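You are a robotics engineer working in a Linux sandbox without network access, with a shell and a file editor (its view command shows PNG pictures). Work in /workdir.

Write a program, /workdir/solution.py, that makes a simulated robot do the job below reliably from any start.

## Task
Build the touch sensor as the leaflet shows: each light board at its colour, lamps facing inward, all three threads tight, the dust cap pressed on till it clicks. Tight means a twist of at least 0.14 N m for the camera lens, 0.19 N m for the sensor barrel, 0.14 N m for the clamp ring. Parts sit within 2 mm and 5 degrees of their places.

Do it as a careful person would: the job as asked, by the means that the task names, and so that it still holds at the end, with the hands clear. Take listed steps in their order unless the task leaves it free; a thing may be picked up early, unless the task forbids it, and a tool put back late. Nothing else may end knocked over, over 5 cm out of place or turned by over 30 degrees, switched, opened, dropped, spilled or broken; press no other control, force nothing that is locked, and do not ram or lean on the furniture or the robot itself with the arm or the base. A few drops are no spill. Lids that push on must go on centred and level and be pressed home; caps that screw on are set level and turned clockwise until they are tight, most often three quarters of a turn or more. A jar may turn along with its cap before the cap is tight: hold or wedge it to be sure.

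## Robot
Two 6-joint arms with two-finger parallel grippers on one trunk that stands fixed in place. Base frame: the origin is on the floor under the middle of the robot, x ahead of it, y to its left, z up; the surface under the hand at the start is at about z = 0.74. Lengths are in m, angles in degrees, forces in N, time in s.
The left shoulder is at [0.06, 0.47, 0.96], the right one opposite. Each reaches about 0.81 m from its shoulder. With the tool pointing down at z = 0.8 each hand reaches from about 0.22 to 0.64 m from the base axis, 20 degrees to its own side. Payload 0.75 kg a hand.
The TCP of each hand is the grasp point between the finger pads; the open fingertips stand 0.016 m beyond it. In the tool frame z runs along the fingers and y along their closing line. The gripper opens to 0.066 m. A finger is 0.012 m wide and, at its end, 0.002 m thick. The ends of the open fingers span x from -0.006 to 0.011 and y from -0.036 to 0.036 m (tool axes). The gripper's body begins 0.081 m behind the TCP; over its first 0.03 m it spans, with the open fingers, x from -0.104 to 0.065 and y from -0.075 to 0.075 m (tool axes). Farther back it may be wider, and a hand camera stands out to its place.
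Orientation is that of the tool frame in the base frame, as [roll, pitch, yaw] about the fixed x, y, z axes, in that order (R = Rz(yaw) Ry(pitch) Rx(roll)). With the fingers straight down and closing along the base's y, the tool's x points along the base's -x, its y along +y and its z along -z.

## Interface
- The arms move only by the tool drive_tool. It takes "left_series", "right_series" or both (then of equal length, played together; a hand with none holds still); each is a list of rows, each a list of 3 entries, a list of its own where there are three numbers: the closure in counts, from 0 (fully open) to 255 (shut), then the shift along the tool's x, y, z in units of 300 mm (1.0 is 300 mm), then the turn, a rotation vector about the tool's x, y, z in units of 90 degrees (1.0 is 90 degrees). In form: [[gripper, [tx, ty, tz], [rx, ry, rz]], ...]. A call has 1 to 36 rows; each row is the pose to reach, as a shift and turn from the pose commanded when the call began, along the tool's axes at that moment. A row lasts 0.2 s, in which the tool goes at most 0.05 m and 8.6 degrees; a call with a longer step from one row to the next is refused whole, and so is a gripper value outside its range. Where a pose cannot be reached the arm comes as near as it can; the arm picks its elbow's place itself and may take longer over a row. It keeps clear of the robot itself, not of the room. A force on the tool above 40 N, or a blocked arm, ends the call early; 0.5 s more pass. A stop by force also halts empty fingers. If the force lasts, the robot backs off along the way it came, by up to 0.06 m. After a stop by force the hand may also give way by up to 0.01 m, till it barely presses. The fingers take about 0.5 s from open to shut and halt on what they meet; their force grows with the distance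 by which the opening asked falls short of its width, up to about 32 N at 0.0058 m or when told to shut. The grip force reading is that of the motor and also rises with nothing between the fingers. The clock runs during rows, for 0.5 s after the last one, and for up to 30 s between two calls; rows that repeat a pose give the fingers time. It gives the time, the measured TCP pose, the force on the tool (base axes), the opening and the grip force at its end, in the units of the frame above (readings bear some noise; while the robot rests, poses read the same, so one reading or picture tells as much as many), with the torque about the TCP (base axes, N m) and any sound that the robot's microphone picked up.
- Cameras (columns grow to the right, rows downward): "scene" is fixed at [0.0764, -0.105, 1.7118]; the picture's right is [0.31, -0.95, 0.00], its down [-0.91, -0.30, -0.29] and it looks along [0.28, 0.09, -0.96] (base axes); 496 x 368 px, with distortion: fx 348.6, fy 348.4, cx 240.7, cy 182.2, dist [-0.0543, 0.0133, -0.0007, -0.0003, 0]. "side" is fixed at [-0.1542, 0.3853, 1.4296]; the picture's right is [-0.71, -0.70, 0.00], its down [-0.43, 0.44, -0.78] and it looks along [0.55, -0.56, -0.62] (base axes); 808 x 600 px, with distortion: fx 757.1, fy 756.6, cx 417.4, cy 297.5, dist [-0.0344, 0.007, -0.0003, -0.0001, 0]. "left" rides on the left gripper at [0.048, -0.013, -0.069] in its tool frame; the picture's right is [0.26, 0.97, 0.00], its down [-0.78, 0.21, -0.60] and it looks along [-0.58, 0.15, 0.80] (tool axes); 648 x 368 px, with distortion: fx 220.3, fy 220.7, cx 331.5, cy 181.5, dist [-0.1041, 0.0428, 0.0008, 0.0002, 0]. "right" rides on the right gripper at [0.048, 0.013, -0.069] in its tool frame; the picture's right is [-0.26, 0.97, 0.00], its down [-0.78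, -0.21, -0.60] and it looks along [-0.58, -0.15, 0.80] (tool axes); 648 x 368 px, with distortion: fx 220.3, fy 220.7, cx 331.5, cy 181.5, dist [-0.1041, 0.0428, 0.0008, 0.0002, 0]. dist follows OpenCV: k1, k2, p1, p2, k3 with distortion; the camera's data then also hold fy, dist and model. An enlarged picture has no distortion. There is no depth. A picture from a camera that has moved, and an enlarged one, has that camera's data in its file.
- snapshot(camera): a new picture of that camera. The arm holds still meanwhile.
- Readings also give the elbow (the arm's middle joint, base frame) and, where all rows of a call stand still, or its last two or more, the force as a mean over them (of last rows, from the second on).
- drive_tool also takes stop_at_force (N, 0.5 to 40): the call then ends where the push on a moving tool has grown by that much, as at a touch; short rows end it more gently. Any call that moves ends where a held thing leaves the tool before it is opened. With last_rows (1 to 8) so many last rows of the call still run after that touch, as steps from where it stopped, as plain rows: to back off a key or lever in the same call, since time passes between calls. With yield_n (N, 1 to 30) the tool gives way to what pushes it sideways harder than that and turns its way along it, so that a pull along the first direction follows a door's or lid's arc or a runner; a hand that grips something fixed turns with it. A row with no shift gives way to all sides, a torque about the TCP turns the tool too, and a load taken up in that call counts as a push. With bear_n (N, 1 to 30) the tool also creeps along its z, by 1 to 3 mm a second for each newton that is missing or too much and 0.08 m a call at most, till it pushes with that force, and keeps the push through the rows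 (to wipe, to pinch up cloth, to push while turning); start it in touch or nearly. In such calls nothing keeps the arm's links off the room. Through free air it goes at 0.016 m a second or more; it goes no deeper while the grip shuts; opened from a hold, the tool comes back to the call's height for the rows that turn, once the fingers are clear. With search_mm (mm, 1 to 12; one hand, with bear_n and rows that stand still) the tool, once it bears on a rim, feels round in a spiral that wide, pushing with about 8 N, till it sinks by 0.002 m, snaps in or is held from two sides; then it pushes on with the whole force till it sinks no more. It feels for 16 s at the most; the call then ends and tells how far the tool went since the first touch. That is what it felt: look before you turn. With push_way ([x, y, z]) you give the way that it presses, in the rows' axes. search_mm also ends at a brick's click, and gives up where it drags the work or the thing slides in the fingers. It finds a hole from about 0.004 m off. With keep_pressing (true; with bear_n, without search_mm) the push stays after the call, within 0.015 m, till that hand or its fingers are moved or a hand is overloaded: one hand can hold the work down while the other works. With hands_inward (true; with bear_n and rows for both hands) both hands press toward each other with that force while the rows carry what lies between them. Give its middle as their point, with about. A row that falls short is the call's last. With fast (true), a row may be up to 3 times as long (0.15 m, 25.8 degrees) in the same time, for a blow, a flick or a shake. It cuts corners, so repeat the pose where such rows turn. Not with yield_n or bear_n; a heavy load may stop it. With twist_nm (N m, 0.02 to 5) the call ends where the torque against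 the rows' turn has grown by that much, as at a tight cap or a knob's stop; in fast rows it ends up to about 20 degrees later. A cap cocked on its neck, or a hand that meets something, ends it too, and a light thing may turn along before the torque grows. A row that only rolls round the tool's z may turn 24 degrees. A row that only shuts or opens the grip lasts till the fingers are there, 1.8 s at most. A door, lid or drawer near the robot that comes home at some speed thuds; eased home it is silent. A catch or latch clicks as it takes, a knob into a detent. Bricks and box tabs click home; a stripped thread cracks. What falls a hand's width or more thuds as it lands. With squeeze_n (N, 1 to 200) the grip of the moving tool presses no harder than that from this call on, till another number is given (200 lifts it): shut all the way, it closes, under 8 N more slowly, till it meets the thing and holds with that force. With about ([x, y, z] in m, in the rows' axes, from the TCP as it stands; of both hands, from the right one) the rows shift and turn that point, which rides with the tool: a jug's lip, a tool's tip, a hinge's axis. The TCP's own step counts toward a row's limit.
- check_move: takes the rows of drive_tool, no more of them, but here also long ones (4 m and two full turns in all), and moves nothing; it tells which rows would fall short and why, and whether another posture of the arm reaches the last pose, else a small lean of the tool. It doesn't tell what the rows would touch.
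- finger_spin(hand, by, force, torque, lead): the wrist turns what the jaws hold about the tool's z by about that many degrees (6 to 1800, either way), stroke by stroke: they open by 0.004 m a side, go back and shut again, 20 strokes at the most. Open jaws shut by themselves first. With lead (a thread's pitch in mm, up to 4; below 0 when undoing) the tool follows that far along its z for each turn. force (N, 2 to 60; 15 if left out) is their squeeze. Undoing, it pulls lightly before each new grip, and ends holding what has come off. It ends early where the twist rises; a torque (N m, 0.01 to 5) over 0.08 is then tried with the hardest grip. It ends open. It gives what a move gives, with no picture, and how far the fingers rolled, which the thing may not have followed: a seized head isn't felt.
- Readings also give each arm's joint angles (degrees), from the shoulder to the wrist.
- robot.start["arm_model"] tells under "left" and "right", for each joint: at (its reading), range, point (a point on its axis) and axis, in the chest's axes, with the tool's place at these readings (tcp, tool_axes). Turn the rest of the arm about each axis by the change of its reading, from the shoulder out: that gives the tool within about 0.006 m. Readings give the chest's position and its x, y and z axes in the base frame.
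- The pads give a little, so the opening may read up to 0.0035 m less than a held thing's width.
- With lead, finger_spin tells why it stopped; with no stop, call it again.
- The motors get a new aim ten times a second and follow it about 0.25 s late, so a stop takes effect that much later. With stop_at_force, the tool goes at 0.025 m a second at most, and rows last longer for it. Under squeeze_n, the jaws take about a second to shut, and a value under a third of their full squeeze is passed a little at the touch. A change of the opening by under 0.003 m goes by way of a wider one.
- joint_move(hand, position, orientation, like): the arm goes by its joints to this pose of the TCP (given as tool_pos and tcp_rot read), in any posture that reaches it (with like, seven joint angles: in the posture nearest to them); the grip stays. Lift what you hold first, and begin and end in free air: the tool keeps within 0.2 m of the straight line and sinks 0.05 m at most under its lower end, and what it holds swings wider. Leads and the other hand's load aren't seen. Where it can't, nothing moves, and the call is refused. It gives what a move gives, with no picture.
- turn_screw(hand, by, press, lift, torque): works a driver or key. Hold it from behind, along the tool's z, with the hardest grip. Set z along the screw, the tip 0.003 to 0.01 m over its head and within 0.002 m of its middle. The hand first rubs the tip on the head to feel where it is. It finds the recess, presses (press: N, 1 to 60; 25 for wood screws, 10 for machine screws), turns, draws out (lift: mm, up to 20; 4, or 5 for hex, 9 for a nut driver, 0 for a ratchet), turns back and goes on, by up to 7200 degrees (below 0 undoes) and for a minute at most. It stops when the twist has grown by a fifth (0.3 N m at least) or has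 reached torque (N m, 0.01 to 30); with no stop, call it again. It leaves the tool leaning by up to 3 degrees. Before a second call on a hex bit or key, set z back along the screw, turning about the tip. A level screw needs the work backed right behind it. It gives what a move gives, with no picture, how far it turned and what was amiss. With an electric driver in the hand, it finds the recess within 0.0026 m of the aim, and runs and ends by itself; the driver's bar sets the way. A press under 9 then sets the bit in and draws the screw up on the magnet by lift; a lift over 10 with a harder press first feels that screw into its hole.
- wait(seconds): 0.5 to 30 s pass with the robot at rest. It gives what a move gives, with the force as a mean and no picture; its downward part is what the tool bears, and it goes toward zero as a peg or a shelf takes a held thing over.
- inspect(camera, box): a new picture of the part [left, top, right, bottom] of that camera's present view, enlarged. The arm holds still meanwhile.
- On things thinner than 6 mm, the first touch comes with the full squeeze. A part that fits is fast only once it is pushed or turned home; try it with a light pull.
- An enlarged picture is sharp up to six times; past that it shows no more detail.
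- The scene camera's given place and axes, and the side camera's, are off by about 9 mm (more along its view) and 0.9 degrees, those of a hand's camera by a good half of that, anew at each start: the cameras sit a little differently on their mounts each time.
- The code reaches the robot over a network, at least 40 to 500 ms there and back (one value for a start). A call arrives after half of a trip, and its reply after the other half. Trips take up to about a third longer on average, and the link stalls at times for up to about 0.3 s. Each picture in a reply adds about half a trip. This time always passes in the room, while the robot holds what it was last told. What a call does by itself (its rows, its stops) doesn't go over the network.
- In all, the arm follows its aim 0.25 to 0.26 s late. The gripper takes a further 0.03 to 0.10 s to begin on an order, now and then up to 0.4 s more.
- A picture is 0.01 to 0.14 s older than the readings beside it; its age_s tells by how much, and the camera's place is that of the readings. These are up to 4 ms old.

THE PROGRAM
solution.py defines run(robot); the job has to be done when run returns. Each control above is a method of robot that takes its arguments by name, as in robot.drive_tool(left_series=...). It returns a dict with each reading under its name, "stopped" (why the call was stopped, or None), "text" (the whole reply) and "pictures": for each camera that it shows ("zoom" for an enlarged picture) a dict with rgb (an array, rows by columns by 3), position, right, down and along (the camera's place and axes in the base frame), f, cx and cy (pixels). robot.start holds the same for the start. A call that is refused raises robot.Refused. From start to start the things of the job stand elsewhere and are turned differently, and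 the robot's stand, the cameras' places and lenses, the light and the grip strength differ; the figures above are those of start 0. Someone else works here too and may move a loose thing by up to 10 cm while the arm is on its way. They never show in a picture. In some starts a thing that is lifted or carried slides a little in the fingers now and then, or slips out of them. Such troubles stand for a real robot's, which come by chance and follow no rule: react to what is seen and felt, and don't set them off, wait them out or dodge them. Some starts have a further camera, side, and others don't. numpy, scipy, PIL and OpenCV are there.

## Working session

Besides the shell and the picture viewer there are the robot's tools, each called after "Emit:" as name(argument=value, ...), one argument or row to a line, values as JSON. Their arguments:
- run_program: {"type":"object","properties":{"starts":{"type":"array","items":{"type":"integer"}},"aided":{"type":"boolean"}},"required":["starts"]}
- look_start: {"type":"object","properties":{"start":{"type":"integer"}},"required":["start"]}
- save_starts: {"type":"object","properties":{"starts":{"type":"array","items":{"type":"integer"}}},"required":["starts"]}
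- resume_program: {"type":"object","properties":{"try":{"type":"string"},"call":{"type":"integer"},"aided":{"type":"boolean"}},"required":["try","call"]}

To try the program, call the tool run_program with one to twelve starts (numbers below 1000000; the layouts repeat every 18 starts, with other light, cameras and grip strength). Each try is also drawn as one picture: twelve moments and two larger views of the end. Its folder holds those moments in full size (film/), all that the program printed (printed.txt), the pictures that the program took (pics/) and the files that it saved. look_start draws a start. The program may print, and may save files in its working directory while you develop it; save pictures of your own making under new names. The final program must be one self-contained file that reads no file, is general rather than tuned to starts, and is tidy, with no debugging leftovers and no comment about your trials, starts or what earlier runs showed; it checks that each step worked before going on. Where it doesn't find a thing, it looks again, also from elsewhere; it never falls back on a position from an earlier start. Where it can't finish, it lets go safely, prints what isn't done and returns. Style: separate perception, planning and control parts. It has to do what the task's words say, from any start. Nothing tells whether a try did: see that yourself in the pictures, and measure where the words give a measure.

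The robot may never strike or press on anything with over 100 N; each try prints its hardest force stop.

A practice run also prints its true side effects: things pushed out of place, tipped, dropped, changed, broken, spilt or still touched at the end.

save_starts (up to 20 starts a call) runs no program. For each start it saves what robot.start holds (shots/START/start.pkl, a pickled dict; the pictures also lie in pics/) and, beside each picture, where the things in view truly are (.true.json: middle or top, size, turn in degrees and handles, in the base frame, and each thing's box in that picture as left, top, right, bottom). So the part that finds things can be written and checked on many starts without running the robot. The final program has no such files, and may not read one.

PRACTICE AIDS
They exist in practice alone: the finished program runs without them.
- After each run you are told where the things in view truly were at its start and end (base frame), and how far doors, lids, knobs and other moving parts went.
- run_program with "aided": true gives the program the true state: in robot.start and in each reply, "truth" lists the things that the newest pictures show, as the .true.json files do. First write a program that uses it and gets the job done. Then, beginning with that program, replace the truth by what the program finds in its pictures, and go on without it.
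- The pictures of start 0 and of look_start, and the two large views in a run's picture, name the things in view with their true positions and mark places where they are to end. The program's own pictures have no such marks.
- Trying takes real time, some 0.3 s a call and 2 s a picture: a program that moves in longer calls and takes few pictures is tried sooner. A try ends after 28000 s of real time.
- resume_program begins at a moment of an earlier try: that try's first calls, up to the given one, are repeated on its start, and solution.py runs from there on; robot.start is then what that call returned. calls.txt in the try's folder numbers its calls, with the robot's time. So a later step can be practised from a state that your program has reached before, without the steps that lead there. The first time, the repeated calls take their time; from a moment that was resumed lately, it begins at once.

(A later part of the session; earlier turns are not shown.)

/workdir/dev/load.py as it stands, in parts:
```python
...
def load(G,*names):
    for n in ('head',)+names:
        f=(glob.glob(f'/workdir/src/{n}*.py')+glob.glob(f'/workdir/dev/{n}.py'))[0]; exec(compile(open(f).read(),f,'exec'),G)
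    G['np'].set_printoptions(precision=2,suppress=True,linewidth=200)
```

View /workdir/v/a.png

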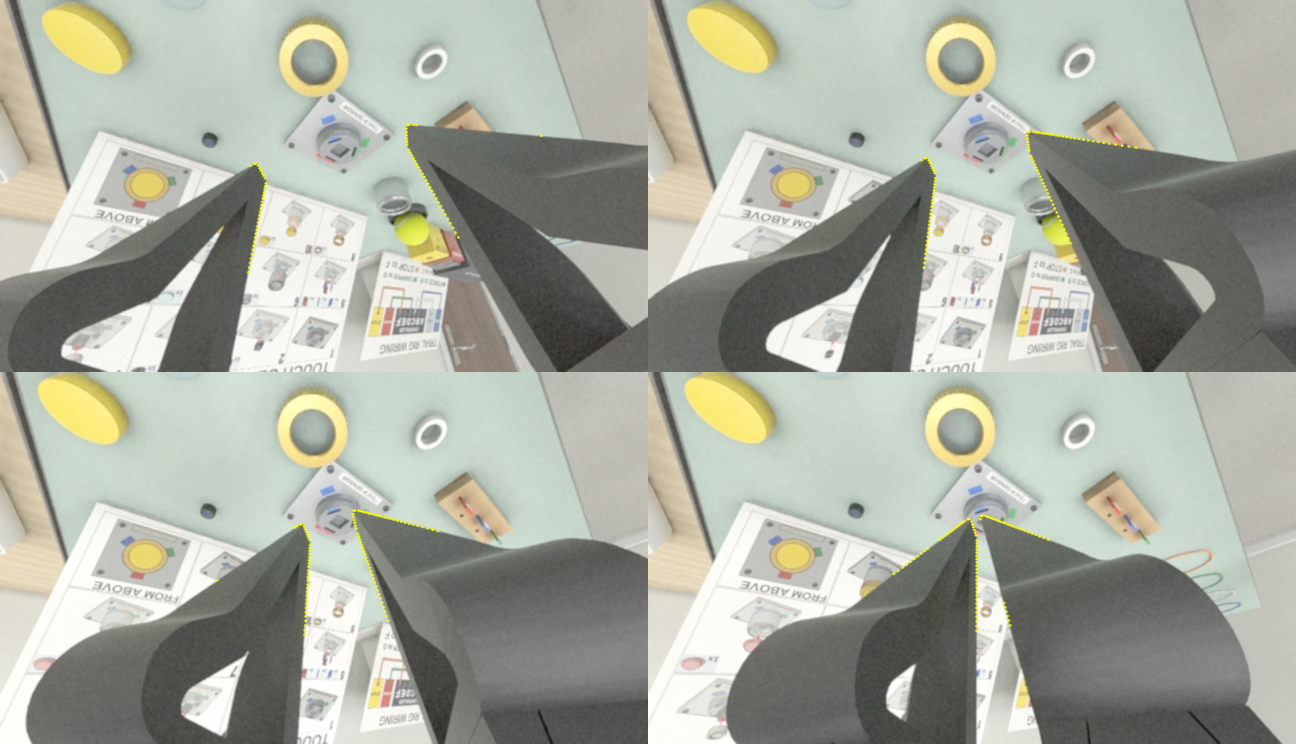

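```bash
cd /workdir; ls; ls src dev runs; cat src/head.py src/a_geometry.py src/b_shapes.py
```

```text
dev
pics
runs
shots
solution.py
src
start0
v
dev:
__pycache__
bundle.py
fit0.py
lib.py
load.py
mont.py

runs:
002_start0
003_start0
004_start0
005_start0
005_start1
005_start2
005_start3
005_start4
005_start5
005_start6
005_start7
005_start8
006_start12
006_start13
006_start15

src:
a_geometry.py
b_shapes.py
c_vision.py
head.py
from dataclasses import dataclass

import cv2
import numpy as np
from scipy.spatial import ConvexHull
from scipy.spatial.transform import Rotation
# ======================================================================
# Geometry
# ======================================================================
MM = 0.001
DEG = np.pi / 180
UP = np.array([0.0, 0.0, 1.0])


def rotation(vector):
    """Rotation matrix of a rotation vector."""
    return cv2.Rodrigues(np.asarray(vector, float))[0]


def rotation_vector(matrix):
    return Rotation.from_matrix(matrix).as_rotvec()


def frame(position=(0, 0, 0), axes=None):
    """A 4 x 4 pose."""
    pose = np.eye(4)
    pose[:3, 3] = position
    if axes is not None:
        pose[:3, :3] = axes
    return pose


def yawed(angle, position=(0, 0, 0)):
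    return frame(position, rotation(UP * angle))


def inverse(pose):
    axes = pose[:3, :3].T
    return frame(-axes @ pose[:3, 3], axes)


def apply(pose, points):
    return np.asarray(points) @ pose[:3, :3].T + pose[:3, 3]


def shifted(pose, shift):
    """The pose moved along the outer frame's axes."""
    return frame(pose[:3, 3] + shift, pose[:3, :3])


def nudged(pose, step):
    """The pose after a shift and a turn about its origin, both in the outer frame's axes."""
    return frame(pose[:3, 3] + step[:3], rotation(step[3:]) @ pose[:3, :3])


def difference(pose, origin):
    """The step that nudges origin into pose."""
    return np.r_[pose[:3, 3] - origin[:3, 3], rotation_vector(pose[:3, :3] @ origin[:3, :3].T)]


def norm(vector):
    return float(np.linalg.norm(vector))


def unit(vector):
    return np.asarray(vector, float) / max(norm(vector), 1e-12)


def wrapped(angle, period=2 * np.pi):
    return (angle + period / 2) % period - period / 2


def heading(vector):
    return float(np.arctan2(vector[1], vector[0]))


def level(angle):
    return np.array([np.cos(angle), np.sin(angle), 0.0])


def tilt_of(pose):
    return float(np.arccos(np.clip(pose[2, 2], -1, 1)))


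def turn_between(a, b):
    """The shortest rotation vector that takes direction a to direction b."""
    axis = np.cross(a, b)
    return unit(axis) * np.arctan2(norm(axis), np.dot(a, b))


def leaning(azimuth, lean):
    """Tool axes with a level closing line and the fingers leaning out toward the azimuth."""
    out = level(azimuth)
    z = out * np.sin(lean) - UP * np.cos(lean)
    x = -out * np.cos(lean) - UP * np.sin(lean)
    return np.c_[x, np.cross(z, x), z]


def spread(shift, turn, axes=np.eye(3)):
    """Covariance of a pose from its standard deviations along and about the given axes."""
    both = np.kron(np.eye(2), axes)
    return both @ np.diag(np.r_[np.ones(3) * shift, np.ones(3) * turn] ** 2) @ both.T
# ======================================================================
# Perception: shapes (all sizes in mm; a shape's origin is the middle of its foot)
# ======================================================================
def line(a, b, count):
    """Edge samples (point, direction) along a segment."""
    a, b = np.array(a, float), np.array(b, float)
    along = (np.arange(count)[:, None] + 1) / (count + 1)
    return np.c_[(a + (b - a) * along) * MM, np.tile(unit(b - a), (count, 1))]


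def circle(radius, z, count, centre=(0, 0)):
    a = np.arange(count) * 2 * np.pi / count
    points = np.c_[centre[0] + radius * np.cos(a), centre[1] + radius * np.sin(a), z + 0 * a]
    return np.c_[points * MM, -np.sin(a), np.cos(a), 0 * a]


def outline(corners, counts):
    ends = zip(corners, corners[1:] + corners[:1])
    return np.vstack([line(a, b, counts[i % len(counts)]) for i, (a, b) in enumerate(ends)])


def rectangle(x, deep, wide, z, counts, yaw=0.0):
    """A level rectangle with its middle x out from the axis, toward the yaw."""
    corners = [(x + i * deep / 2, j * wide / 2, z) for i, j in ((-1, -1), (1, -1), (1, 1), (-1, 1))]
    edges, turn = outline(corners, counts), rotation(UP * yaw).T
    return np.c_[edges[:, :3] @ turn, edges[:, 3:] @ turn]


def wall(radius, low, high, count):
    """Profile samples (radius, z, outward normal) of a cylinder, for its outline."""
    return np.array([(radius * MM, z * MM, 1, 0) for z in np.linspace(low, high, count)])


def prism(radius, low, high, centre=(0, 0), sides=24):
    """A convex solid as rows (normal, distance) of its faces."""
    a = np.arange(sides) * 2 * np.pi / sides
    normals = np.r_[np.c_[np.cos(a), np.sin(a), 0 * a], [UP, -UP]]
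    reach = radius * np.cos(np.pi / sides) + normals[:sides, :2] @ np.array(centre)
    return np.c_[normals, np.r_[reach, high, -low] * MM]


def block(low, high):
    return np.c_[np.r_[np.eye(3), -np.eye(3)], np.r_[high, -np.array(low)] * MM]


def hull(points):
    faces = ConvexHull(points).equations * [1, 1, 1, -1]
    return np.unique(faces.round(7), axis=0)


def placed(solids, pose):
    """The solids, given in the pose's frame, in the outer frame."""
    moved = []
    for faces in solids:
        normals = faces[:, :3] @ pose[:3, :3].T
        moved.append(np.c_[normals, faces[:, 3] + normals @ pose[:3, 3]])
    return moved


def hidden(points, solids, margin=-0.2 * MM):
    """Which points (camera frame) lie behind or in one of the solids, grown by the margin."""
    covered = np.zeros(len(points), bool)
    for faces in solids:
        rate = points @ faces[:, :3].T
        room = faces[:, 3] + margin
        with np.errstate(divide="ignore", invalid="ignore"):
            crossing = room / rate
        enters = np.where(rate < 0, crossing, 0).max(axis=1)
        leaves = np.where(rate > 0, crossing, 1).min(axis=1)
        covered |= np.maximum(enters, 0) < np.minimum(leaves, 1)
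    return covered


class Shape:
    """What a rigid thing shows: edges, outlines of round walls, solids and spots of colour."""

    def __init__(self, edges, solids, profile=(), spots=None):
        self.edges = np.vstack(edges)
        self.solids = solids
        self.profile = np.vstack(profile) if len(profile) else np.zeros((0, 4))
        self.spots = spots or {}

    def seen_edges(self, pose, blockers=()):
        """Edge samples that the camera can see, in the shape's frame; pose is in the camera's."""
        eye = inverse(pose)[:3, 3]
        r, z, out, up = self.profile.T
        cosine = (out * r + up * (z - eye[2])) / np.maximum(out * norm(eye[:2]), 1e-9)
        samples = [self.edges]
        for side in (-1, 1):
            a = heading(eye) + side * np.arccos(np.clip(cosine, -1, 1))
            points = np.c_[r * np.cos(a), r * np.sin(a), z]
            normals = np.c_[out * np.cos(a), out * np.sin(a), up]
            along = np.cross(normals, points - eye)
            along /= np.linalg.norm(along, axis=1, keepdims=True) + 1e-12
            samples.append(np.c_[points, along][np.abs(cosine) < 1])
        samples = np.vstack(samples)
        points = apply(pose, samples[:, :3])
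        covered = hidden(points, placed(self.solids, pose)) | hidden(points, blockers, 0.4 * MM)
        return samples[~covered & (points[:, 2] > 0.015)]
```

```bash
cd /workdir; cat src/c_vision.py; cat dev/lib.py; cat dev/load.py dev/bundle.py dev/mont.py
```

```text
# ======================================================================
# Perception: fitting shapes to pictures
# ======================================================================
class View:
    """A picture without distortion."""

    def __init__(self, picture):
        self.rgb = cv2.GaussianBlur(picture["rgb"].astype(np.float32), (0, 0), 0.7)
        self.focal = picture["f"]
        self.centre = np.array([picture["cx"], picture["cy"]])
        self.size = np.array(self.rgb.shape[1::-1])
        self.pose = camera_pose(picture)
        detail = self.rgb - cv2.GaussianBlur(self.rgb, (0, 0), 2.0)
        self.grain = max(0.5, 1.5 * float(np.median(np.linalg.norm(detail, axis=2))))

    def pixels(self, points):
        return self.centre + self.focal * points[..., :2] / np.maximum(points[..., 2:], 1e-3)

    def holds(self, pixels, margin=2):
        return ((pixels > margin) & (pixels < self.size - 1 - margin)).all(axis=-1)

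    def normals(self, points, directions):
        """Unit normals, in the picture, of edges through the points."""
        along = self.pixels(points + directions * 1e-5) - self.pixels(points)
        along /= np.linalg.norm(along, axis=-1, keepdims=True) + 1e-12
        return np.stack([along[..., 1], -along[..., 0]], axis=-1)

    def edge_field(self, blur):
        """Per pixel, the edge's doubled angle as a vector, of length near 1 on a clear edge."""
        smooth = cv2.GaussianBlur(self.rgb, (0, 0), 0.5 + blur / 2)
        dx, dy = (cv2.Sobel(smooth, cv2.CV_32F, *order, scale=1 / 8) for order in ((1, 0), (0, 1)))
        xx, yy, xy = (dx * dx).sum(axis=2), (dy * dy).sum(axis=2), (dx * dy).sum(axis=2)
        floor = (1.5 + self.grain) ** 2 / (1 + blur / 2) ** 2
        return np.dstack([xx - yy, 2 * xy]) / (xx + yy + floor)[..., None]

    def edge_candidates(self, pixels, normals, reach, keep=4):
        """Offsets along the normals and strengths (0 to 1) of the clearest edges within reach."""
        offsets = np.arange(-reach - 1.5, reach + 1.51, 0.5)
        along = normals[:, ::-1] * [1, -1]
        across = pixels[:, None] + offsets[None, :, None] * normals[:, None]
        profile = sum(sample(self.rgb, across + k * along[:, None], cv2.INTER_CUBIC)
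                      for k in (-2, 0, 2)) / 3
        slope = np.linalg.norm(profile[:, 2:] - profile[:, :-2], axis=2)
        before, here, after = slope[:, :-2], slope[:, 1:-1], slope[:, 2:]
        clear = np.where((here >= before) & (here > after), np.maximum(here - 1.2 * self.grain, 0), 0)
        where = offsets[2:-2] + 0.25 * (before - after) / np.minimum(before - 2 * here + after, -1e-6)
        best = np.argsort(-clear, axis=1)[:, :keep]
        clear = np.take_along_axis(clear, best, axis=1)
        where = np.where(clear > 0, np.take_along_axis(where, best, axis=1), 0)
        share = np.sqrt(clear / (clear[:, :1] + 1e-6))
        return where, share * clear / (clear + 1.5 + self.grain)


def camera_pose(picture):
    axes = np.c_[picture["right"], picture["down"], picture["along"]]
    return frame(picture["position"], Rotation.from_matrix(axes).as_matrix())


def sample(image, pixels, how=cv2.INTER_LINEAR):
    """The image's values at a two-dimensional array of pixels."""
    return cv2.remap(image, np.ascontiguousarray(pixels, np.float32), None, how)


@dataclass
class Fit:
    """A shape's pose in a camera's frame; support is the share of its edges that were found."""
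    pose: np.ndarray
    covariance: np.ndarray
    support: float
    count: int


def refine(view, shape, guess, covariance, blockers=(), reaches=(6, 3, 2), start=None):
    """Pull the shape's edges onto those of the picture, held back by the guess's covariance."""
    pose = guess if start is None else start
    belief = information = np.linalg.inv(covariance)
    for reach in reaches:
        edges = shape.seen_edges(pose, blockers)
        points = apply(pose, edges[:, :3])
        inside = view.holds(view.pixels(points), reach + 3)
        if inside.sum() < 12:
            return Fit(guess, covariance, 0.0, 0)
        points, edges = points[inside], edges[inside]
        normals = view.normals(points, edges[:, 3:] @ pose[:3, :3].T)
        where, strength = view.edge_candidates(view.pixels(points), normals, reach)
        push = np.c_[normals, -(normals * points[:, :2]).sum(axis=1) / points[:, 2]]
        push *= view.focal / points[:, 2:]
        jacobian = np.c_[push, np.cross(points - pose[:3, 3], push)]
        strayed, step = difference(pose, guess), np.zeros(6)
        for width in np.geomspace(reach * 0.6, max(0.6, reach * 0.25), 6):
            miss = where - (jacobian @ step)[:, None]
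            weight = strength * np.exp(-0.5 * (miss / width) ** 2)
            total = weight.sum(axis=1)
            target = (weight * where).sum(axis=1) / (total + 1e-9)
            trust = total / (total + 0.2) / max(1.0, width) ** 2
            information = belief + jacobian.T @ (jacobian * trust[:, None])
            step = np.linalg.solve(information, jacobian.T @ (trust * target) - belief @ strayed)
        pose = nudged(pose, step)
    found = (np.minimum(2 * strength, 1) * np.exp(-0.5 * (miss / 0.7) ** 2)).max(axis=1)
    return Fit(pose, np.linalg.inv(information), float(found.mean()), len(found))


def best_shifts(view, shape, pose, shifts, field, blockers=()):
    """How well the shape's edges agree with the picture's for each shift of the pose."""
    edges = shape.seen_edges(pose, blockers)
    edges = edges[::max(1, len(edges) // 120)]
    if len(edges) < 8:
        return np.zeros(len(shifts))
    points = apply(pose, edges[:, :3])
    nx, ny = view.normals(points, edges[:, 3:] @ pose[:3, :3].T).T
    doubled = np.c_[nx * nx - ny * ny, 2 * nx * ny]
    scores = [(sample(field, view.pixels(points[None] + some[:, None])) * doubled).sum(axis=2).mean(axis=1)
              for some in np.array_split(shifts, 1 + len(shifts) // 4000)]
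    return np.concatenate(scores)


def search(view, shape, guess, covariance, blockers=(), turns=(np.zeros(3),), tries=4):
    """Fits of the shape, best first, from a search over the shifts that the covariance allows."""
    ray = unit(guess[:3, 3])
    pixel = guess[2, 3] / view.focal
    sideways = unit(np.cross(ray, [0, 1, 0]))
    axes = np.c_[sideways, np.cross(ray, sideways), ray]
    local = axes.T @ covariance[:3, :3] @ axes
    extent = 2.5 * np.sqrt(np.diag(local)[:2])
    stride = max(1.5 * pixel, extent.max() / 30)
    grid = np.stack(np.meshgrid(*(np.arange(-int(e / stride), int(e / stride) + 1) * stride
                                  for e in extent)), axis=-1).reshape(-1, 2)
    flat = np.linalg.inv(local[:2, :2])
    grid = grid[((grid @ flat) * grid).sum(axis=1) < 2.6 ** 2]
    slope = flat @ local[:2, 2]
    depth = np.sqrt(max(local[2, 2] - slope @ local[:2, 2], 0))
    levels = min(3, int(2 * depth / (0.03 * guess[2, 3])))
    shifts = np.vstack([np.c_[grid, grid @ slope + d]
                        for d in np.arange(-levels, levels + 1) * 2 * depth / max(levels, 1)]) @ axes.T
    field = view.edge_field(stride / pixel)
    starts = []
    for turn in turns:
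        pose = nudged(guess, np.r_[0, 0, 0, turn])
        scores = best_shifts(view, shape, pose, shifts, field, blockers)
        for _ in range(tries):
            best = int(scores.argmax())
            starts.append((scores[best], shifted(pose, shifts[best])))
            scores[np.linalg.norm(shifts - shifts[best], axis=1) < 4 * stride] = -2
    starts.sort(key=lambda start: -start[0])
    reach = int(np.clip(2 * stride / pixel, 5, 10))
    fits = [refine(view, shape, guess, covariance, blockers, (reach, reach, 4, 3, 2), pose)
            for _, pose in starts[:tries]]
    return sorted(fits, key=lambda fit: -fit.support * min(1.0, fit.count / 40))
import numpy as np, cv2, pickle
from scipy.spatial.transform import Rotation as Rot
def T(R=np.eye(3),p=(0,0,0)):
    M=np.eye(4); M[:3,:3]=R; M[:3,3]=p; return M
inv=np.linalg.inv
def rv(v): return Rot.from_rotvec(v).as_matrix()
def lg(R): return Rot.from_matrix(R).as_rotvec()
def lean_R(az,lean):
    a,l=np.radians([az,lean])
    z=np.array([np.sin(l)*np.cos(a),np.sin(l)*np.sin(a),-np.cos(l)])
    x=-np.array([np.cos(l)*np.cos(a),np.cos(l)*np.sin(a),np.sin(l)])
    return np.c_[x,np.cross(z,x),z]
def rpose(r,h): return T(Rot.from_euler('xyz',r[h+'_tcp_rot'],degrees=True).as_matrix(),r[h+'_tool_pos'])
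def campose(c): return T(np.c_[c['right'],c['down'],c['along']],c['position'])
def proj(cam,p):
    d=np.asarray(p)-cam['position']
    z=d@cam['along']
    x,y=(d@cam['right'])/z,(d@cam['down'])/z
    if 'dist' in cam:
        k1,k2,p1,p2,k3=cam['dist']; r2=x*x+y*y
        s=1+k1*r2+k2*r2*r2
        x,y=x*s+2*p1*x*y+p2*(r2+2*x*x),y*s+p1*(r2+2*y*y)+2*p2*x*y
    return np.stack([cam['cx']+cam['f']*x, cam['cy']+cam.get('fy',cam['f'])*y],-1)
class Kin:
    def __init__(s,start,h):
        m=start['arm_model'][h]; k=[0,1,3,4,5,6]
        c=np.array(start['chest position'])
        s.q0=np.radians(np.array(m['at'])[k]); s.ax=np.array(m['axis'])[k]; s.ax/=np.linalg.norm(s.ax,axis=1)[:,None]
        s.pt=np.array(m['point'])[k]+c
        s.rng=np.radians(np.array(m['range'])[k])
        s.T0=T(Rot.from_matrix(np.array(m['tool_axes']).T).as_matrix(),np.array(m['tcp'])+c)
    def fk(s,q,jac=False):
        M=np.eye(4); A=[];P=[]
        for a,p,d in zip(s.ax,s.pt,q-s.q0):
            A.append(M[:3,:3]@a); P.append(M[:3,:3]@p+M[:3,3])
            R=rv(a*d); M=M@T(R,p-R@p)
        M=M@s.T0
        if not jac: return M
        A=np.array(A);P=np.array(P)
        return M,np.r_[np.cross(A,M[:3,3]-P).T,A.T]
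    def ik(s,M,q):
        q=np.array(q,float)
        for i in range(60):
            F,J=s.fk(q,True)
            e=np.r_[M[:3,3]-F[:3,3],lg(M[:3,:3]@F[:3,:3].T)]
            if np.abs(e).max()<1e-7: break
            d=np.linalg.solve(J.T@J+1e-6*np.eye(6),J.T@e)
            q+=d*min(1,0.3/np.abs(d).max())
        return q
def jq(r,h): return np.radians(np.array(r[h+'_joint angles'])[[0,1,3,4,5,6]])
class Dev:
    def __init__(s,robot):
        s.r=robot; s.last=robot.start; s.log=[]
        s.cmd={h:rpose(robot.start,h) for h in('left','right')}; s.g={'left':0,'right':0}
        s.rec('start',robot.start)
    def rec(s,what,r,**k):
        if 'left_tool_pos' in r: s.last=r
        s.log.append(dict(what=what,r={a:b for a,b in r.items() if a!='pictures'},last={a:b for a,b in s.last.items() if a!='pictures'},pics=r.get('pictures',{}),cmd={h:c.copy() for h,c in s.cmd.items()},**k))
        if r.get('stopped'): print('STOPPED',what,r['stopped'])
        return r
    def jm(s,h,M):
        r=s.r.joint_move(hand=h,position=list(M[:3,3]),orientation=list(Rot.from_matrix(M[:3,:3]).as_euler('xyz',degrees=True)))
        s.cmd[h]=M.copy(); return s.rec('jm',r,h=h)
    def rows(s,h,Ms,g=None,**k):
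        if g is not None: s.g[h]=g
        rows=[]
        for M in Ms:
            D=inv(s.cmd[h])@M
            rows.append([s.g[h],list(D[:3,3]/.3),list(lg(D[:3,:3])/(np.pi/2))])
        r=s.r.drive_tool(**{h+'_series':rows},**k)
        s.cmd[h]=Ms[-1].copy(); return s.rec('drive',r,h=h,k=k)
    def line(s,h,M,g=None,step=.03,astep=7,hold=0,**k):
        C=s.cmd[h]; d=M[:3,3]-C[:3,3]; w=lg(M[:3,:3]@C[:3,:3].T)
        n=int(max(1,np.ceil(np.linalg.norm(d)/step),np.ceil(np.degrees(np.linalg.norm(w))/astep)))
        Ms=[T(rv(w*i/n)@C[:3,:3],C[:3,3]+d*i/n) for i in range(1,n+1)]+[M]*hold
        for i in range(0,len(Ms),36): r=s.rows(h,Ms[i:i+36],g,**k)
        return r
    def snap(s,c,tag=''): return s.rec('snap',s.r.snapshot(camera=c),c=c,tag=tag)['pictures'][c]
    def zoom(s,c,box,tag=''): return s.rec('zoom',s.r.inspect(camera=c,box=[int(b) for b in box]),c=c,box=box,tag=tag)['pictures']['zoom']
    def wait(s,t): return s.rec('wait',s.r.wait(seconds=t))
    def save(s): pickle.dump(s.log,open('log.pkl','wb'))
import glob,pickle,sys,time
from mont import mont
def load(G,*names):
    for n in ('head',)+names:
        f=(glob.glob(f'/workdir/src/{n}*.py')+glob.glob(f'/workdir/dev/{n}.py'))[0]; exec(compile(open(f).read(),f,'exec'),G)
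    G['np'].set_printoptions(precision=2,suppress=True,linewidth=200)
"""Offline fit of shape dimensions: items = [(view, group, make(par)->Shape, blockers)], poses per group (camera<-thing)."""
from scipy.optimize import least_squares
def all_edges(shape,pose):
    eye=inverse(pose)[:3,3]; r,z,out,up=shape.profile.T
    c=(out*r+up*(z-eye[2]))/np.maximum(out*norm(eye[:2]),1e-9); S=[shape.edges]; ok=[np.ones(len(shape.edges),bool)]
    for side in(-1,1):
        a=heading(eye)+side*np.arccos(np.clip(c,-1,1)); P=np.c_[r*np.cos(a),r*np.sin(a),z]; N=np.c_[out*np.cos(a),out*np.sin(a),up]
        t=np.cross(N,P-eye); t/=np.linalg.norm(t,axis=1,keepdims=True)+1e-12; S.append(np.c_[P,t]); ok.append(np.abs(c)<1)
    return np.vstack(S),np.concatenate(ok)
def bundle(items,par,free,poses,reaches,priors=None,pw=.3,verbose=True):
    par=dict(par); poses=[p.copy() for p in poses]
    for R in reaches:
        obs=[]
        for v,g,make,bl in items:
            sh=make(par); M=poses[g]; E,ok=all_edges(sh,M); P=apply(M,E[:,:3])
            ok&=~hidden(P,placed(sh.solids,M))&~hidden(P,bl,.4*MM)&v.holds(v.pixels(P),R+3)&(P[:,2]>.015); i=np.nonzero(ok)[0]
            if len(i)<5: obs.append(None); continue
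            n=v.normals(P[i],E[i,3:]@M[:3,:3].T); uv=v.pixels(P[i]); wh,stg=v.edge_candidates(uv,n,R)
            b=(stg*np.exp(-.5*(wh/(R*.6))**2)).argmax(1); r=np.arange(len(i)); wh,stg=wh[r,b],stg[r,b]; k=stg>.15
            obs.append((i[k],uv[k]+n[k]*wh[k,None],n[k],stg[k]))
        nf=len(free); sc=np.array([MM]*3+[DEG]*3)
        def one(j,sh,M):
            i,uv,n,w=obs[j]; return w*((items[j][0].pixels(apply(M,all_edges(sh,M)[0][i,:3]))-uv)*n).sum(1)
        p0=np.array([par[k] for k in free])
        for it in range(4):
            H=np.zeros((nf+6*len(poses),)*2); b=np.zeros(len(H)); allr=[]; cache={}
            for j,(v,g,make,bl) in enumerate(items):
                if obs[j] is None: continue
                if make not in cache: cache[make]=(make(par),[make({**par,k:par[k]+1e-3}) for k in free])
                sh,shs=cache[make]; M=poses[g]; r=one(j,sh,M); allr.append(r)
                J=np.array([(one(j,s2,M)-r)/1e-3 for s2 in shs]+[(one(j,sh,nudged(M,e*sc*1e-3))-r)/1e-3 for e in np.eye(6)]).T
                w=1/(1+(r/max(.35,R/5))**2); idx=np.r_[np.arange(nf),nf+6*g+np.arange(6)].astype(int)
                H[np.ix_(idx,idx)]+=J.T@(J*w[:,None]); b[idx]-=J.T@(w*r)
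            H[np.arange(nf),np.arange(nf)]+=pw**2; b[:nf]-=pw**2*(np.array([par[k] for k in free])-p0)
            for g,M in enumerate(poses):
                s=slice(nf+6*g,nf+6*g+6); H[s,s]+=np.eye(6)*1e-3
                if priors: 
                    W=np.linalg.inv(priors[g][1]/np.outer(sc,sc)); H[s,s]+=W; b[s]-=W@(difference(M,priors[g][0])/sc)
            x=np.linalg.solve(H,b)
            for k,d in zip(free,x): par[k]+=d
            poses=[nudged(M,x[nf+6*g:][:6]*sc) for g,M in enumerate(poses)]
    if verbose: print('median res %.3f n %d'%(np.median(np.abs(np.concatenate(allr))),len(np.concatenate(allr))),{k:round(float(par[k]),2) for k in free})
    return par,poses
def draw(v,shape,pose,im=None,bl=(),col=(0,255,255),gamma=1):
    if im is None: im=(255*np.clip(v.rgb[:,:,::-1]/255,0,1)**gamma).astype(np.uint8).copy()
    for u in v.pixels(apply(pose,shape.seen_edges(pose,bl)[:,:3])):
        if np.abs(u).max()<5000: cv2.circle(im,tuple(int(x) for x in u*16),10,col,-1,cv2.LINE_AA,4)
    return im
import sys,cv2,numpy as np
def mont(ims,cols,w=None,out='/workdir/v/a.png',labels=None):
    ims=[cv2.imread(i) if isinstance(i,str) else i for i in ims]
    w=w or ims[0].shape[1]; h=int(ims[0].shape[0]*w/ims[0].shape[1])
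    ims=[cv2.resize(i,(w,h),interpolation=cv2.INTER_AREA if i.shape[1]>w else cv2.INTER_CUBIC) for i in ims]
    if labels:
        for i,l in zip(ims,labels): cv2.putText(i,str(l),(4,16),0,.5,(0,255,255),1)
    while len(ims)%cols: ims.append(np.zeros_like(ims[0]))
    cv2.imwrite(out,np.vstack([np.hstack(ims[i:i+cols]) for i in range(0,len(ims),cols)]))
if __name__=='__main__':
    mont(sys.argv[3:],int(sys.argv[1]),int(sys.argv[2]),labels=[f.split('/')[-1][:-4] for f in sys.argv[3:]])
```

```bash
cd /workdir; cat solution.py; cat /tmp/a.py; echo ------; cat /tmp/b.py; echo -----; cat /tmp/c.py
```

```text
import sys; sys.path.insert(0,'/workdir/dev')
from lib import *
def run(robot):
    d=Dev(robot)
    try: go(d)
    finally: d.save()
SH={'left':np.array([.06,.47,.96]),'right':np.array([.06,-.47,.96])}
def go(d):
    tr={t['name']:t for t in d.r.start['truth']}
    B=np.array(tr['blue light board']['centre'])+[.107,-.15,.004]
    park={'left':T(lean_R(20,0),[.30,.60,1.02]),'right':T(lean_R(-20,0),[.30,-.60,1.02])}
    for h in park: d.jm(h,park[h])
    c=d.snap('scene'); H,W=c['rgb'].shape[:2]
    for i in range(3):
        for j in range(3):
            d.zoom('scene',[max(0,i*W/3-4),max(0,j*H/3-3),min(W,(i+1)*W/3+4),min(H,(j+1)*H/3+3)],'tile')
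    rng=np.random.default_rng(0)
    for h in park:
        a0=np.degrees(np.arctan2(*(B-SH[h])[1::-1]))
        if np.linalg.norm((B-SH[h])[:2])>.7: continue
        d.jm(h,T(lean_R(a0,20),B+[-.08,np.sign(-a0)*.08,.14]))
        for g in (0,85,170,240,0):
            d.rows(h,[d.cmd[h]]*3,g); d.zoom(h,[0,0,648,368],'fingers')
        n=0
        while n<24:
            az=a0+rng.uniform(-70,70); l=rng.uniform(5,32); R=lean_R(az,l)
            u=np.array([np.cos(np.radians(az)),np.sin(np.radians(az)),0])
            dz=rng.uniform(.055,.12); P=B+[0,0,dz]-u*rng.uniform(0,1.6)*dz+np.r_[rng.uniform(-.03,.03,2),0]
            if np.linalg.norm(P-.2*R[:,2]-SH[h])>.59: continue
            n+=1
            d.line(h,T(R,P),hold=2)
            cam=dict(d.r.start['pictures'][h]); M=rpose(d.last,h)@inv(rpose(d.r.start,h))@campose(cam)
            cam.update(position=M[:3,3],right=M[:3,0],down=M[:3,1],along=M[:3,2])
            uv=proj(cam,B); k=max(60,220*.085/np.linalg.norm(B-M[:3,3]))*1.4
            x0=np.clip(uv[0]-k,0,648-2*k); y0=np.clip(uv[1]-k*.568,0,368-2*k*.568)
            d.zoom(h,[x0,y0,x0+2*k,y0+2*k*.568],'base')
        d.line(h,T(lean_R(a0,20),B+[-.08,np.sign(-a0)*.08,.14]))
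        d.jm(h,park[h])
import sys; sys.path.insert(0,'/workdir/dev')
from load import *; load(globals(),'a_','b_','c_')
import time
from mont import mont
np.set_printoptions(precision=2,suppress=True,linewidth=200)
s=40/40.5
E=[rectangle(0,95.5,102.8,6,(16,16)),circle(24.35,24.2,48),rectangle(0,19.2,19.2,24.2,(7,7)),circle(28.1,14.4,30),rectangle(-41,9,62,6.5,(3,12))]
S=[prism(24.35,0,24.2),prism(28.1,0,14.4)]
for a in np.radians([0,120,240]): E+=[rectangle(34.55,9.15,16.2,6.5,(6,9),a),rectangle(17.5,3.9,17.1,24.2,(2,7),a),rectangle(21.3,3.75,12.2,24.35,(2,5),a)]
for i in(1,-1):
    for j in(1,-1): E.append(circle(3.87,9.4,10,(40*i,44*j))); S.append(prism(3.87,0,9.4,(40*i,44*j),8))
BASE=Shape(E,S)
def draw(v,shape,pose,k=1):
    im=np.clip(v.rgb[:,:,::-1],0,255).astype(np.uint8).copy()
    for u in v.pixels(apply(pose,shape.seen_edges(pose)[:,:3])):
        if np.abs(u).max()<5000: cv2.circle(im,tuple(int(x) for x in u*16),12,(0,255,255),-1,cv2.LINE_AA,4)
    return im
out={}
for st in(12,13,15):
    L=pickle.load(open(f'runs/006_start{st}/log.pkl','rb')); B=frame([.449,0,.74]); ims=[]
    for e in L:
        if e.get('tag')!='base': continue
        v=View(e['pics']['zoom']); t=time.time()
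        g=inverse(v.pose)@B
        f=search(v,BASE,g,spread(.010,3*DEG))[0]
        f=refine(v,BASE,f.pose,spread(.01,3*DEG),reaches=(3,2))
        d=difference(v.pose@f.pose,B)
        print(st,e['c'],'%.2f'%f.support,f.count,d[:3]*1e3,d[3:]/DEG,'%.2fs'%(time.time()-t)) if f.support<.6 else 0
        out.setdefault((st,e['c']),[]).append((e['last'],v.pose,f.pose,f.support,f.covariance,e['cmd'][e['c']]))
        ims.append(draw(v,BASE,f.pose))
print({k:np.round([x[3] for x in v],2) for k,v in out.items()})
pickle.dump(out,open('/tmp/cal.pkl','wb'))
mont(ims[::5][:9],3,432)
------
import sys; sys.path.insert(0,'/workdir/dev')
from load import *; load(globals(),'a_')
import lib
from scipy.optimize import least_squares
np.set_printoptions(precision=2,suppress=True,linewidth=200)
out=pickle.load(open('/tmp/cal.pkl','rb'))
for (st,h),D in out.items():
    s0=pickle.load(open(f'shots/{st}/start.pkl','rb')); K=lib.Kin(s0,h)
    X=np.mean([inverse(lib.rpose(d[0],h))@d[1] for d in D],0); X[:3,:3]=Rotation.from_matrix(X[:3,:3]).as_matrix()
    Q=np.array([K.ik(d[1]@inverse(X),lib.jq(d[0],h)) for d in D]); QC=np.array([K.ik(d[5],q) for d,q in zip(D,Q)])
    S=np.sign(np.diff(Q,axis=0,prepend=Q[:1]))
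    print('==',st,h)
    for name in('off','off+tool','off+back','off+gain','all'):
        def res(x):
            B=frame([.449+x[0],x[1],.74]); r=[]
            for d,q,s in zip(D,Q,S):
                qq=q+x[8:14]
                if name in('off+back','all'): qq=qq+x[14:20]*s
                if name in('off+gain','all'): qq=qq+x[20:26]*(q-Q.mean(0))
                C=K.fk(qq)@X@frame(x[2:5],rotation(x[5:8]))
                B2=B@frame(axes=rotation(x[26:29])) if name in('off+tool','all') else B
                r.append(difference(C@d[2],B2)/[.0003,.0003,.0003,.002,.002,.002])
            return np.r_[np.ravel(r),x[2:5]/.005,x[5:8]/.01,x[8:]/.05,x[:2]/.003]
        s=least_squares(res,np.zeros(29)); r=s.fun[:6*len(D)].reshape(-1,6)*[.3,.3,.3,.002/DEG,.002/DEG,.002/DEG]; x=s.x
        print(name,'res',r.std(0),'B',x[:2]*1e3,'cam',x[2:5]*1e3,x[5:8]/DEG,'off',x[8:14]/DEG,*(['back',x[14:20]/DEG] if name in('off+back','all') else []),*(['gain',x[20:26]*100] if name in('off+gain','all') else []),*([x[26:]/DEG] if name in('off+tool','all') else []))
-----
import sys; sys.path.insert(0,'/workdir/dev')
from load import *; load(globals(),'a_','b_','c_','bundle')
import lib
from scipy.optimize import least_squares
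out=pickle.load(open('/tmp/cal.pkl','rb'))
def fingers(w):
    def make(p):
        E=[];S=[]
        for s in(1,-1):
            def P(x,t,L): return (x,s*(w/2+p['gap']+t+p['tap']*L/40),-L)
            a=p['a']; L=40
            t0=[P(-a,0,0),P(a,0,0),P(a,p['t'],0),P(-a,p['t'],0)]
            t1=[P(-a-p['k'],0,L),P(a+p['k'],0,L),P(a+p['k2'],p['m'],L),P(-a-p['k2'],p['m'],L)]
            E+=[line(t0[0],t0[1],6),line(t0[1],t0[2],2),line(t0[0],t1[0],25),line(t0[2],t1[2],25)]
            S.append(hull(np.array(t0+t1)*MM))
        return Shape(E,S)
    return make
items=[];poses=[];Xs=[]
for (st,h),D in out.items():
    s0=pickle.load(open(f'shots/{st}/start.pkl','rb')); K=lib.Kin(s0,h)
    X=np.mean([inverse(lib.rpose(d[0],h))@d[1] for d in D],0); X[:3,:3]=Rotation.from_matrix(X[:3,:3]).as_matrix()
    Q=np.array([K.ik(d[1]@inverse(X),lib.jq(d[0],h)) for d in D])
    def res(x):
        B=frame([.449+x[0],x[1],.74])@frame(axes=rotation(x[14:17]))
        r=[difference(K.fk(q+x[8:14])@X@frame(x[2:5],rotation(x[5:8]))@d[2],B)/[.0003,.0003,.0003,.002,.002,.002] for d,q in zip(D,Q)]
        return np.r_[np.ravel(r),x[2:5]/.005,x[5:8]/.005,x[8:]/.05,x[:2]/.003]
    x=least_squares(res,np.zeros(17)).x; Xt=X@frame(x[2:5],rotation(x[5:8])); Xs.append(Xt)
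    L=pickle.load(open(f'runs/006_start{st}/log.pkl','rb'))
    for e in L:
        if e.get('tag')=='fingers' and e['c']==h: items.append((View(e['pics']['zoom']),len(poses),fingers(e['last'][h+'_grip_width']*1000),()))
    poses.append(inverse(Xt)@frame([.0025,0,.016]))
par=dict(a=5,t=2,k=13,k2=13,m=14,gap=0,tap=0)
mont([draw(v,m(par),poses[g],gamma=.5) for v,g,m,_ in items[5:9]],2,648,out='v/b.png')
par,poses=bundle(items,par,['a','k','k2','m'],poses,[16,12,8])
par,poses=bundle(items,par,list(par),poses,[6,4,3,2,2])
for X,M in zip(Xs,poses): d=difference(X@M,np.eye(4)); print(d[:3]*1e3,d[3:]/DEG)
mont([draw(v,m(par),poses[g],gamma=.5) for v,g,m,_ in items[5:9]],2,648)
```

```bash
cd /workdir; ls runs/002_start0 runs/002_start0/pics runs/003_start0 start0/pics; python3 -c "
import pickle
for s in (0,2,12):
    d=pickle.load(open(f'shots/{s}/start.pkl','rb'))
    import json,glob
    print(s,list(d.keys()))
    for f in sorted(glob.glob(f'shots/{s}/pics/*scene*.true.json')):
        for t in (lambda j:j if isinstance(j,list) else j.get('things',j))(json.load(open(f))): print('  ',t)
    break
"
```

```text
runs/002_start0:
calls.txt
film
film.png
pics
printed.txt
solution.py

runs/002_start0/pics:
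000_left.json
000_left.png
000_right.json
000_right.png
000_scene.json
000_scene.png
000_side.json
000_side.png
003_scene.json
003_scene.png
004_zoom.json
004_zoom.png
005_zoom.json
005_zoom.png
006_zoom.json
006_zoom.png
007_side.json
007_side.png
008_zoom.json
008_zoom.png
009_zoom.json
009_zoom.png
010_zoom.json
010_zoom.png

runs/003_start0:
calls.txt
film
film.png
pics
printed.txt
side_base.png
side_camera_lens.png
side_camera_module.png
side_clamp_ring.png
side_clear_window.png
side_diffuser_ring.png
side_dust_cap.png
side_gel_dome.png
side_sensor_barrel.png
solution.py

start0/pics:
000_left.json
000_left.png
000_right.json
000_right.png
000_scene.json
000_scene.png
000_side.json
000_side.png
0 ['stopped', 'text', 't', 'left_tool_pos', 'left_tcp_rot', 'left_wrist_force', 'left_ft_torque', 'left_grip_width', 'left_gripper_force', 'left_joint angles', 'left_elbow', 'right_tool_pos', 'right_tcp_rot', 'right_wrist_force', 'right_ft_torque', 'right_grip_width', 'right_gripper_force', 'right_joint angles', 'right_elbow', 'chest position', 'chest axes', 'pictures', 'arm_model']
   {'name': 'camera module', 'centre': [0.388, 0.206, 0.751], 'size': [0.018, 0.018, 0.022], 'yaw': 84.0, 'tilt': 0, 'foot_top_z': [0.74, 0.762], 'box': [168, 141, 177, 151]}
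   {'name': 'diffuser ring', 'centre': [0.431, -0.028, 0.746], 'size': [0.026, 0.026, 0.012], 'yaw': 125.0, 'tilt': 0, 'foot_top_z': [0.74, 0.752], 'box': [248, 153, 257, 163]}
   {'name': 'red light board', 'centre': [0.392, 0.052, 0.76], 'size': [0.016, 0.004, 0.029], 'yaw': -90.0, 'tilt': 0, 'foot_top_z': [0.746, 0.775]}
   {'name': 'green light board', 'centre': [0.392, 0.148, 0.76], 'size': [0.016, 0.004, 0.029], 'yaw': -90.0, 'tilt': 0, 'foot_top_z': [0.746, 0.775]}
   {'name': 'blue light board', 'centre': [0.392, 0.1, 0.76], 'size': [0.016, 0.004, 0.029], 'yaw': -90.0, 'tilt': 0, 'foot_top_z': [0.746, 0.775]}
   {'name': 'clear window', 'centre': [0.569, -0.029, 0.746], 'size': [0.046, 0.046, 0.012], 'yaw': 2.0, 'tilt': 0, 'foot_top_z': [0.74, 0.752], 'box': [259, 111, 274, 125]}
   {'name': 'gel dome', 'centre': [0.313, -0.251, 0.749], 'size': [0.045, 0.045, 0.019], 'yaw': 27.0, 'tilt': 0, 'foot_top_z': [0.74, 0.759], 'box': [306, 213, 322, 229]}
   {'name': 'camera lens', 'centre': [0.381, -0.262, 0.746], 'size': [0.016, 0.016, 0.012], 'yaw': -161.0, 'tilt': 0, 'foot_top_z': [0.74, 0.752], 'box': [322, 197, 327, 203]}
   {'name': 'sensor barrel', 'centre': [0.461, 0.134, 0.761], 'size': [0.057, 0.057, 0.042], 'yaw': 140.0, 'tilt': 0, 'foot_top_z': [0.74, 0.782], 'box': [196, 119, 214, 142]}
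   {'name': 'clamp ring', 'centre': [0.415, -0.098, 0.749], 'size': [0.059, 0.059, 0.018], 'yaw': -83.0, 'tilt': 0, 'foot_top_z': [0.74, 0.758], 'box': [264, 160, 284, 180]}
   {'name': 'dust cap', 'centre': [0.462, -0.182, 0.749], 'size': [0.044, 0.044, 0.018], 'yaw': 97.0, 'tilt': 0, 'foot_top_z': [0.74, 0.757], 'box': [298, 157, 314, 173]}
   {'name': 'tennis ball', 'centre': [0.573, 0.205, 0.777], 'size': [0.066, 0.066, 0.066], 'yaw': -90.0, 'tilt': 0, 'foot_top_z': [0.744, 0.81], 'box': [184, 78, 206, 101]}
   {'name': 'orange lead', 'centre': [0.396, 0.35, 0.743], 'corners': [[0.353, 0.387, 0.742], [0.348, 0.322, 0.742], [0.47, 0.308, 0.746], [0.47, 0.392, 0.746]], 'top_z': 0.746, 'box': [112, 113, 149, 148]}
   {'name': 'orange plug', 'centre': [0.494, 0.308, 0.746], 'size': [0.013, 0.013, 0.052], 'yaw': -90.0, 'tilt': 90, 'foot_top_z': [0.74, 0.753]}
   {'name': 'sensor leaflet', 'centre': [0.76, -0.06, 0.873], 'size': [0.42, 0.193, 0.265], 'yaw': -81.0, 'tilt': 0, 'foot_top_z': [0.74, 1.005], 'box': [225, -13, 396, 108]}
   {'name': 'white cloth tray', 'centre': [0.558, -0.475, 0.757], 'size': [0.25, 0.44, 0.035], 'yaw': -90.0, 'tilt': 0, 'foot_top_z': [0.74, 0.775], 'box': [352, 89, 466, 245]}
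```

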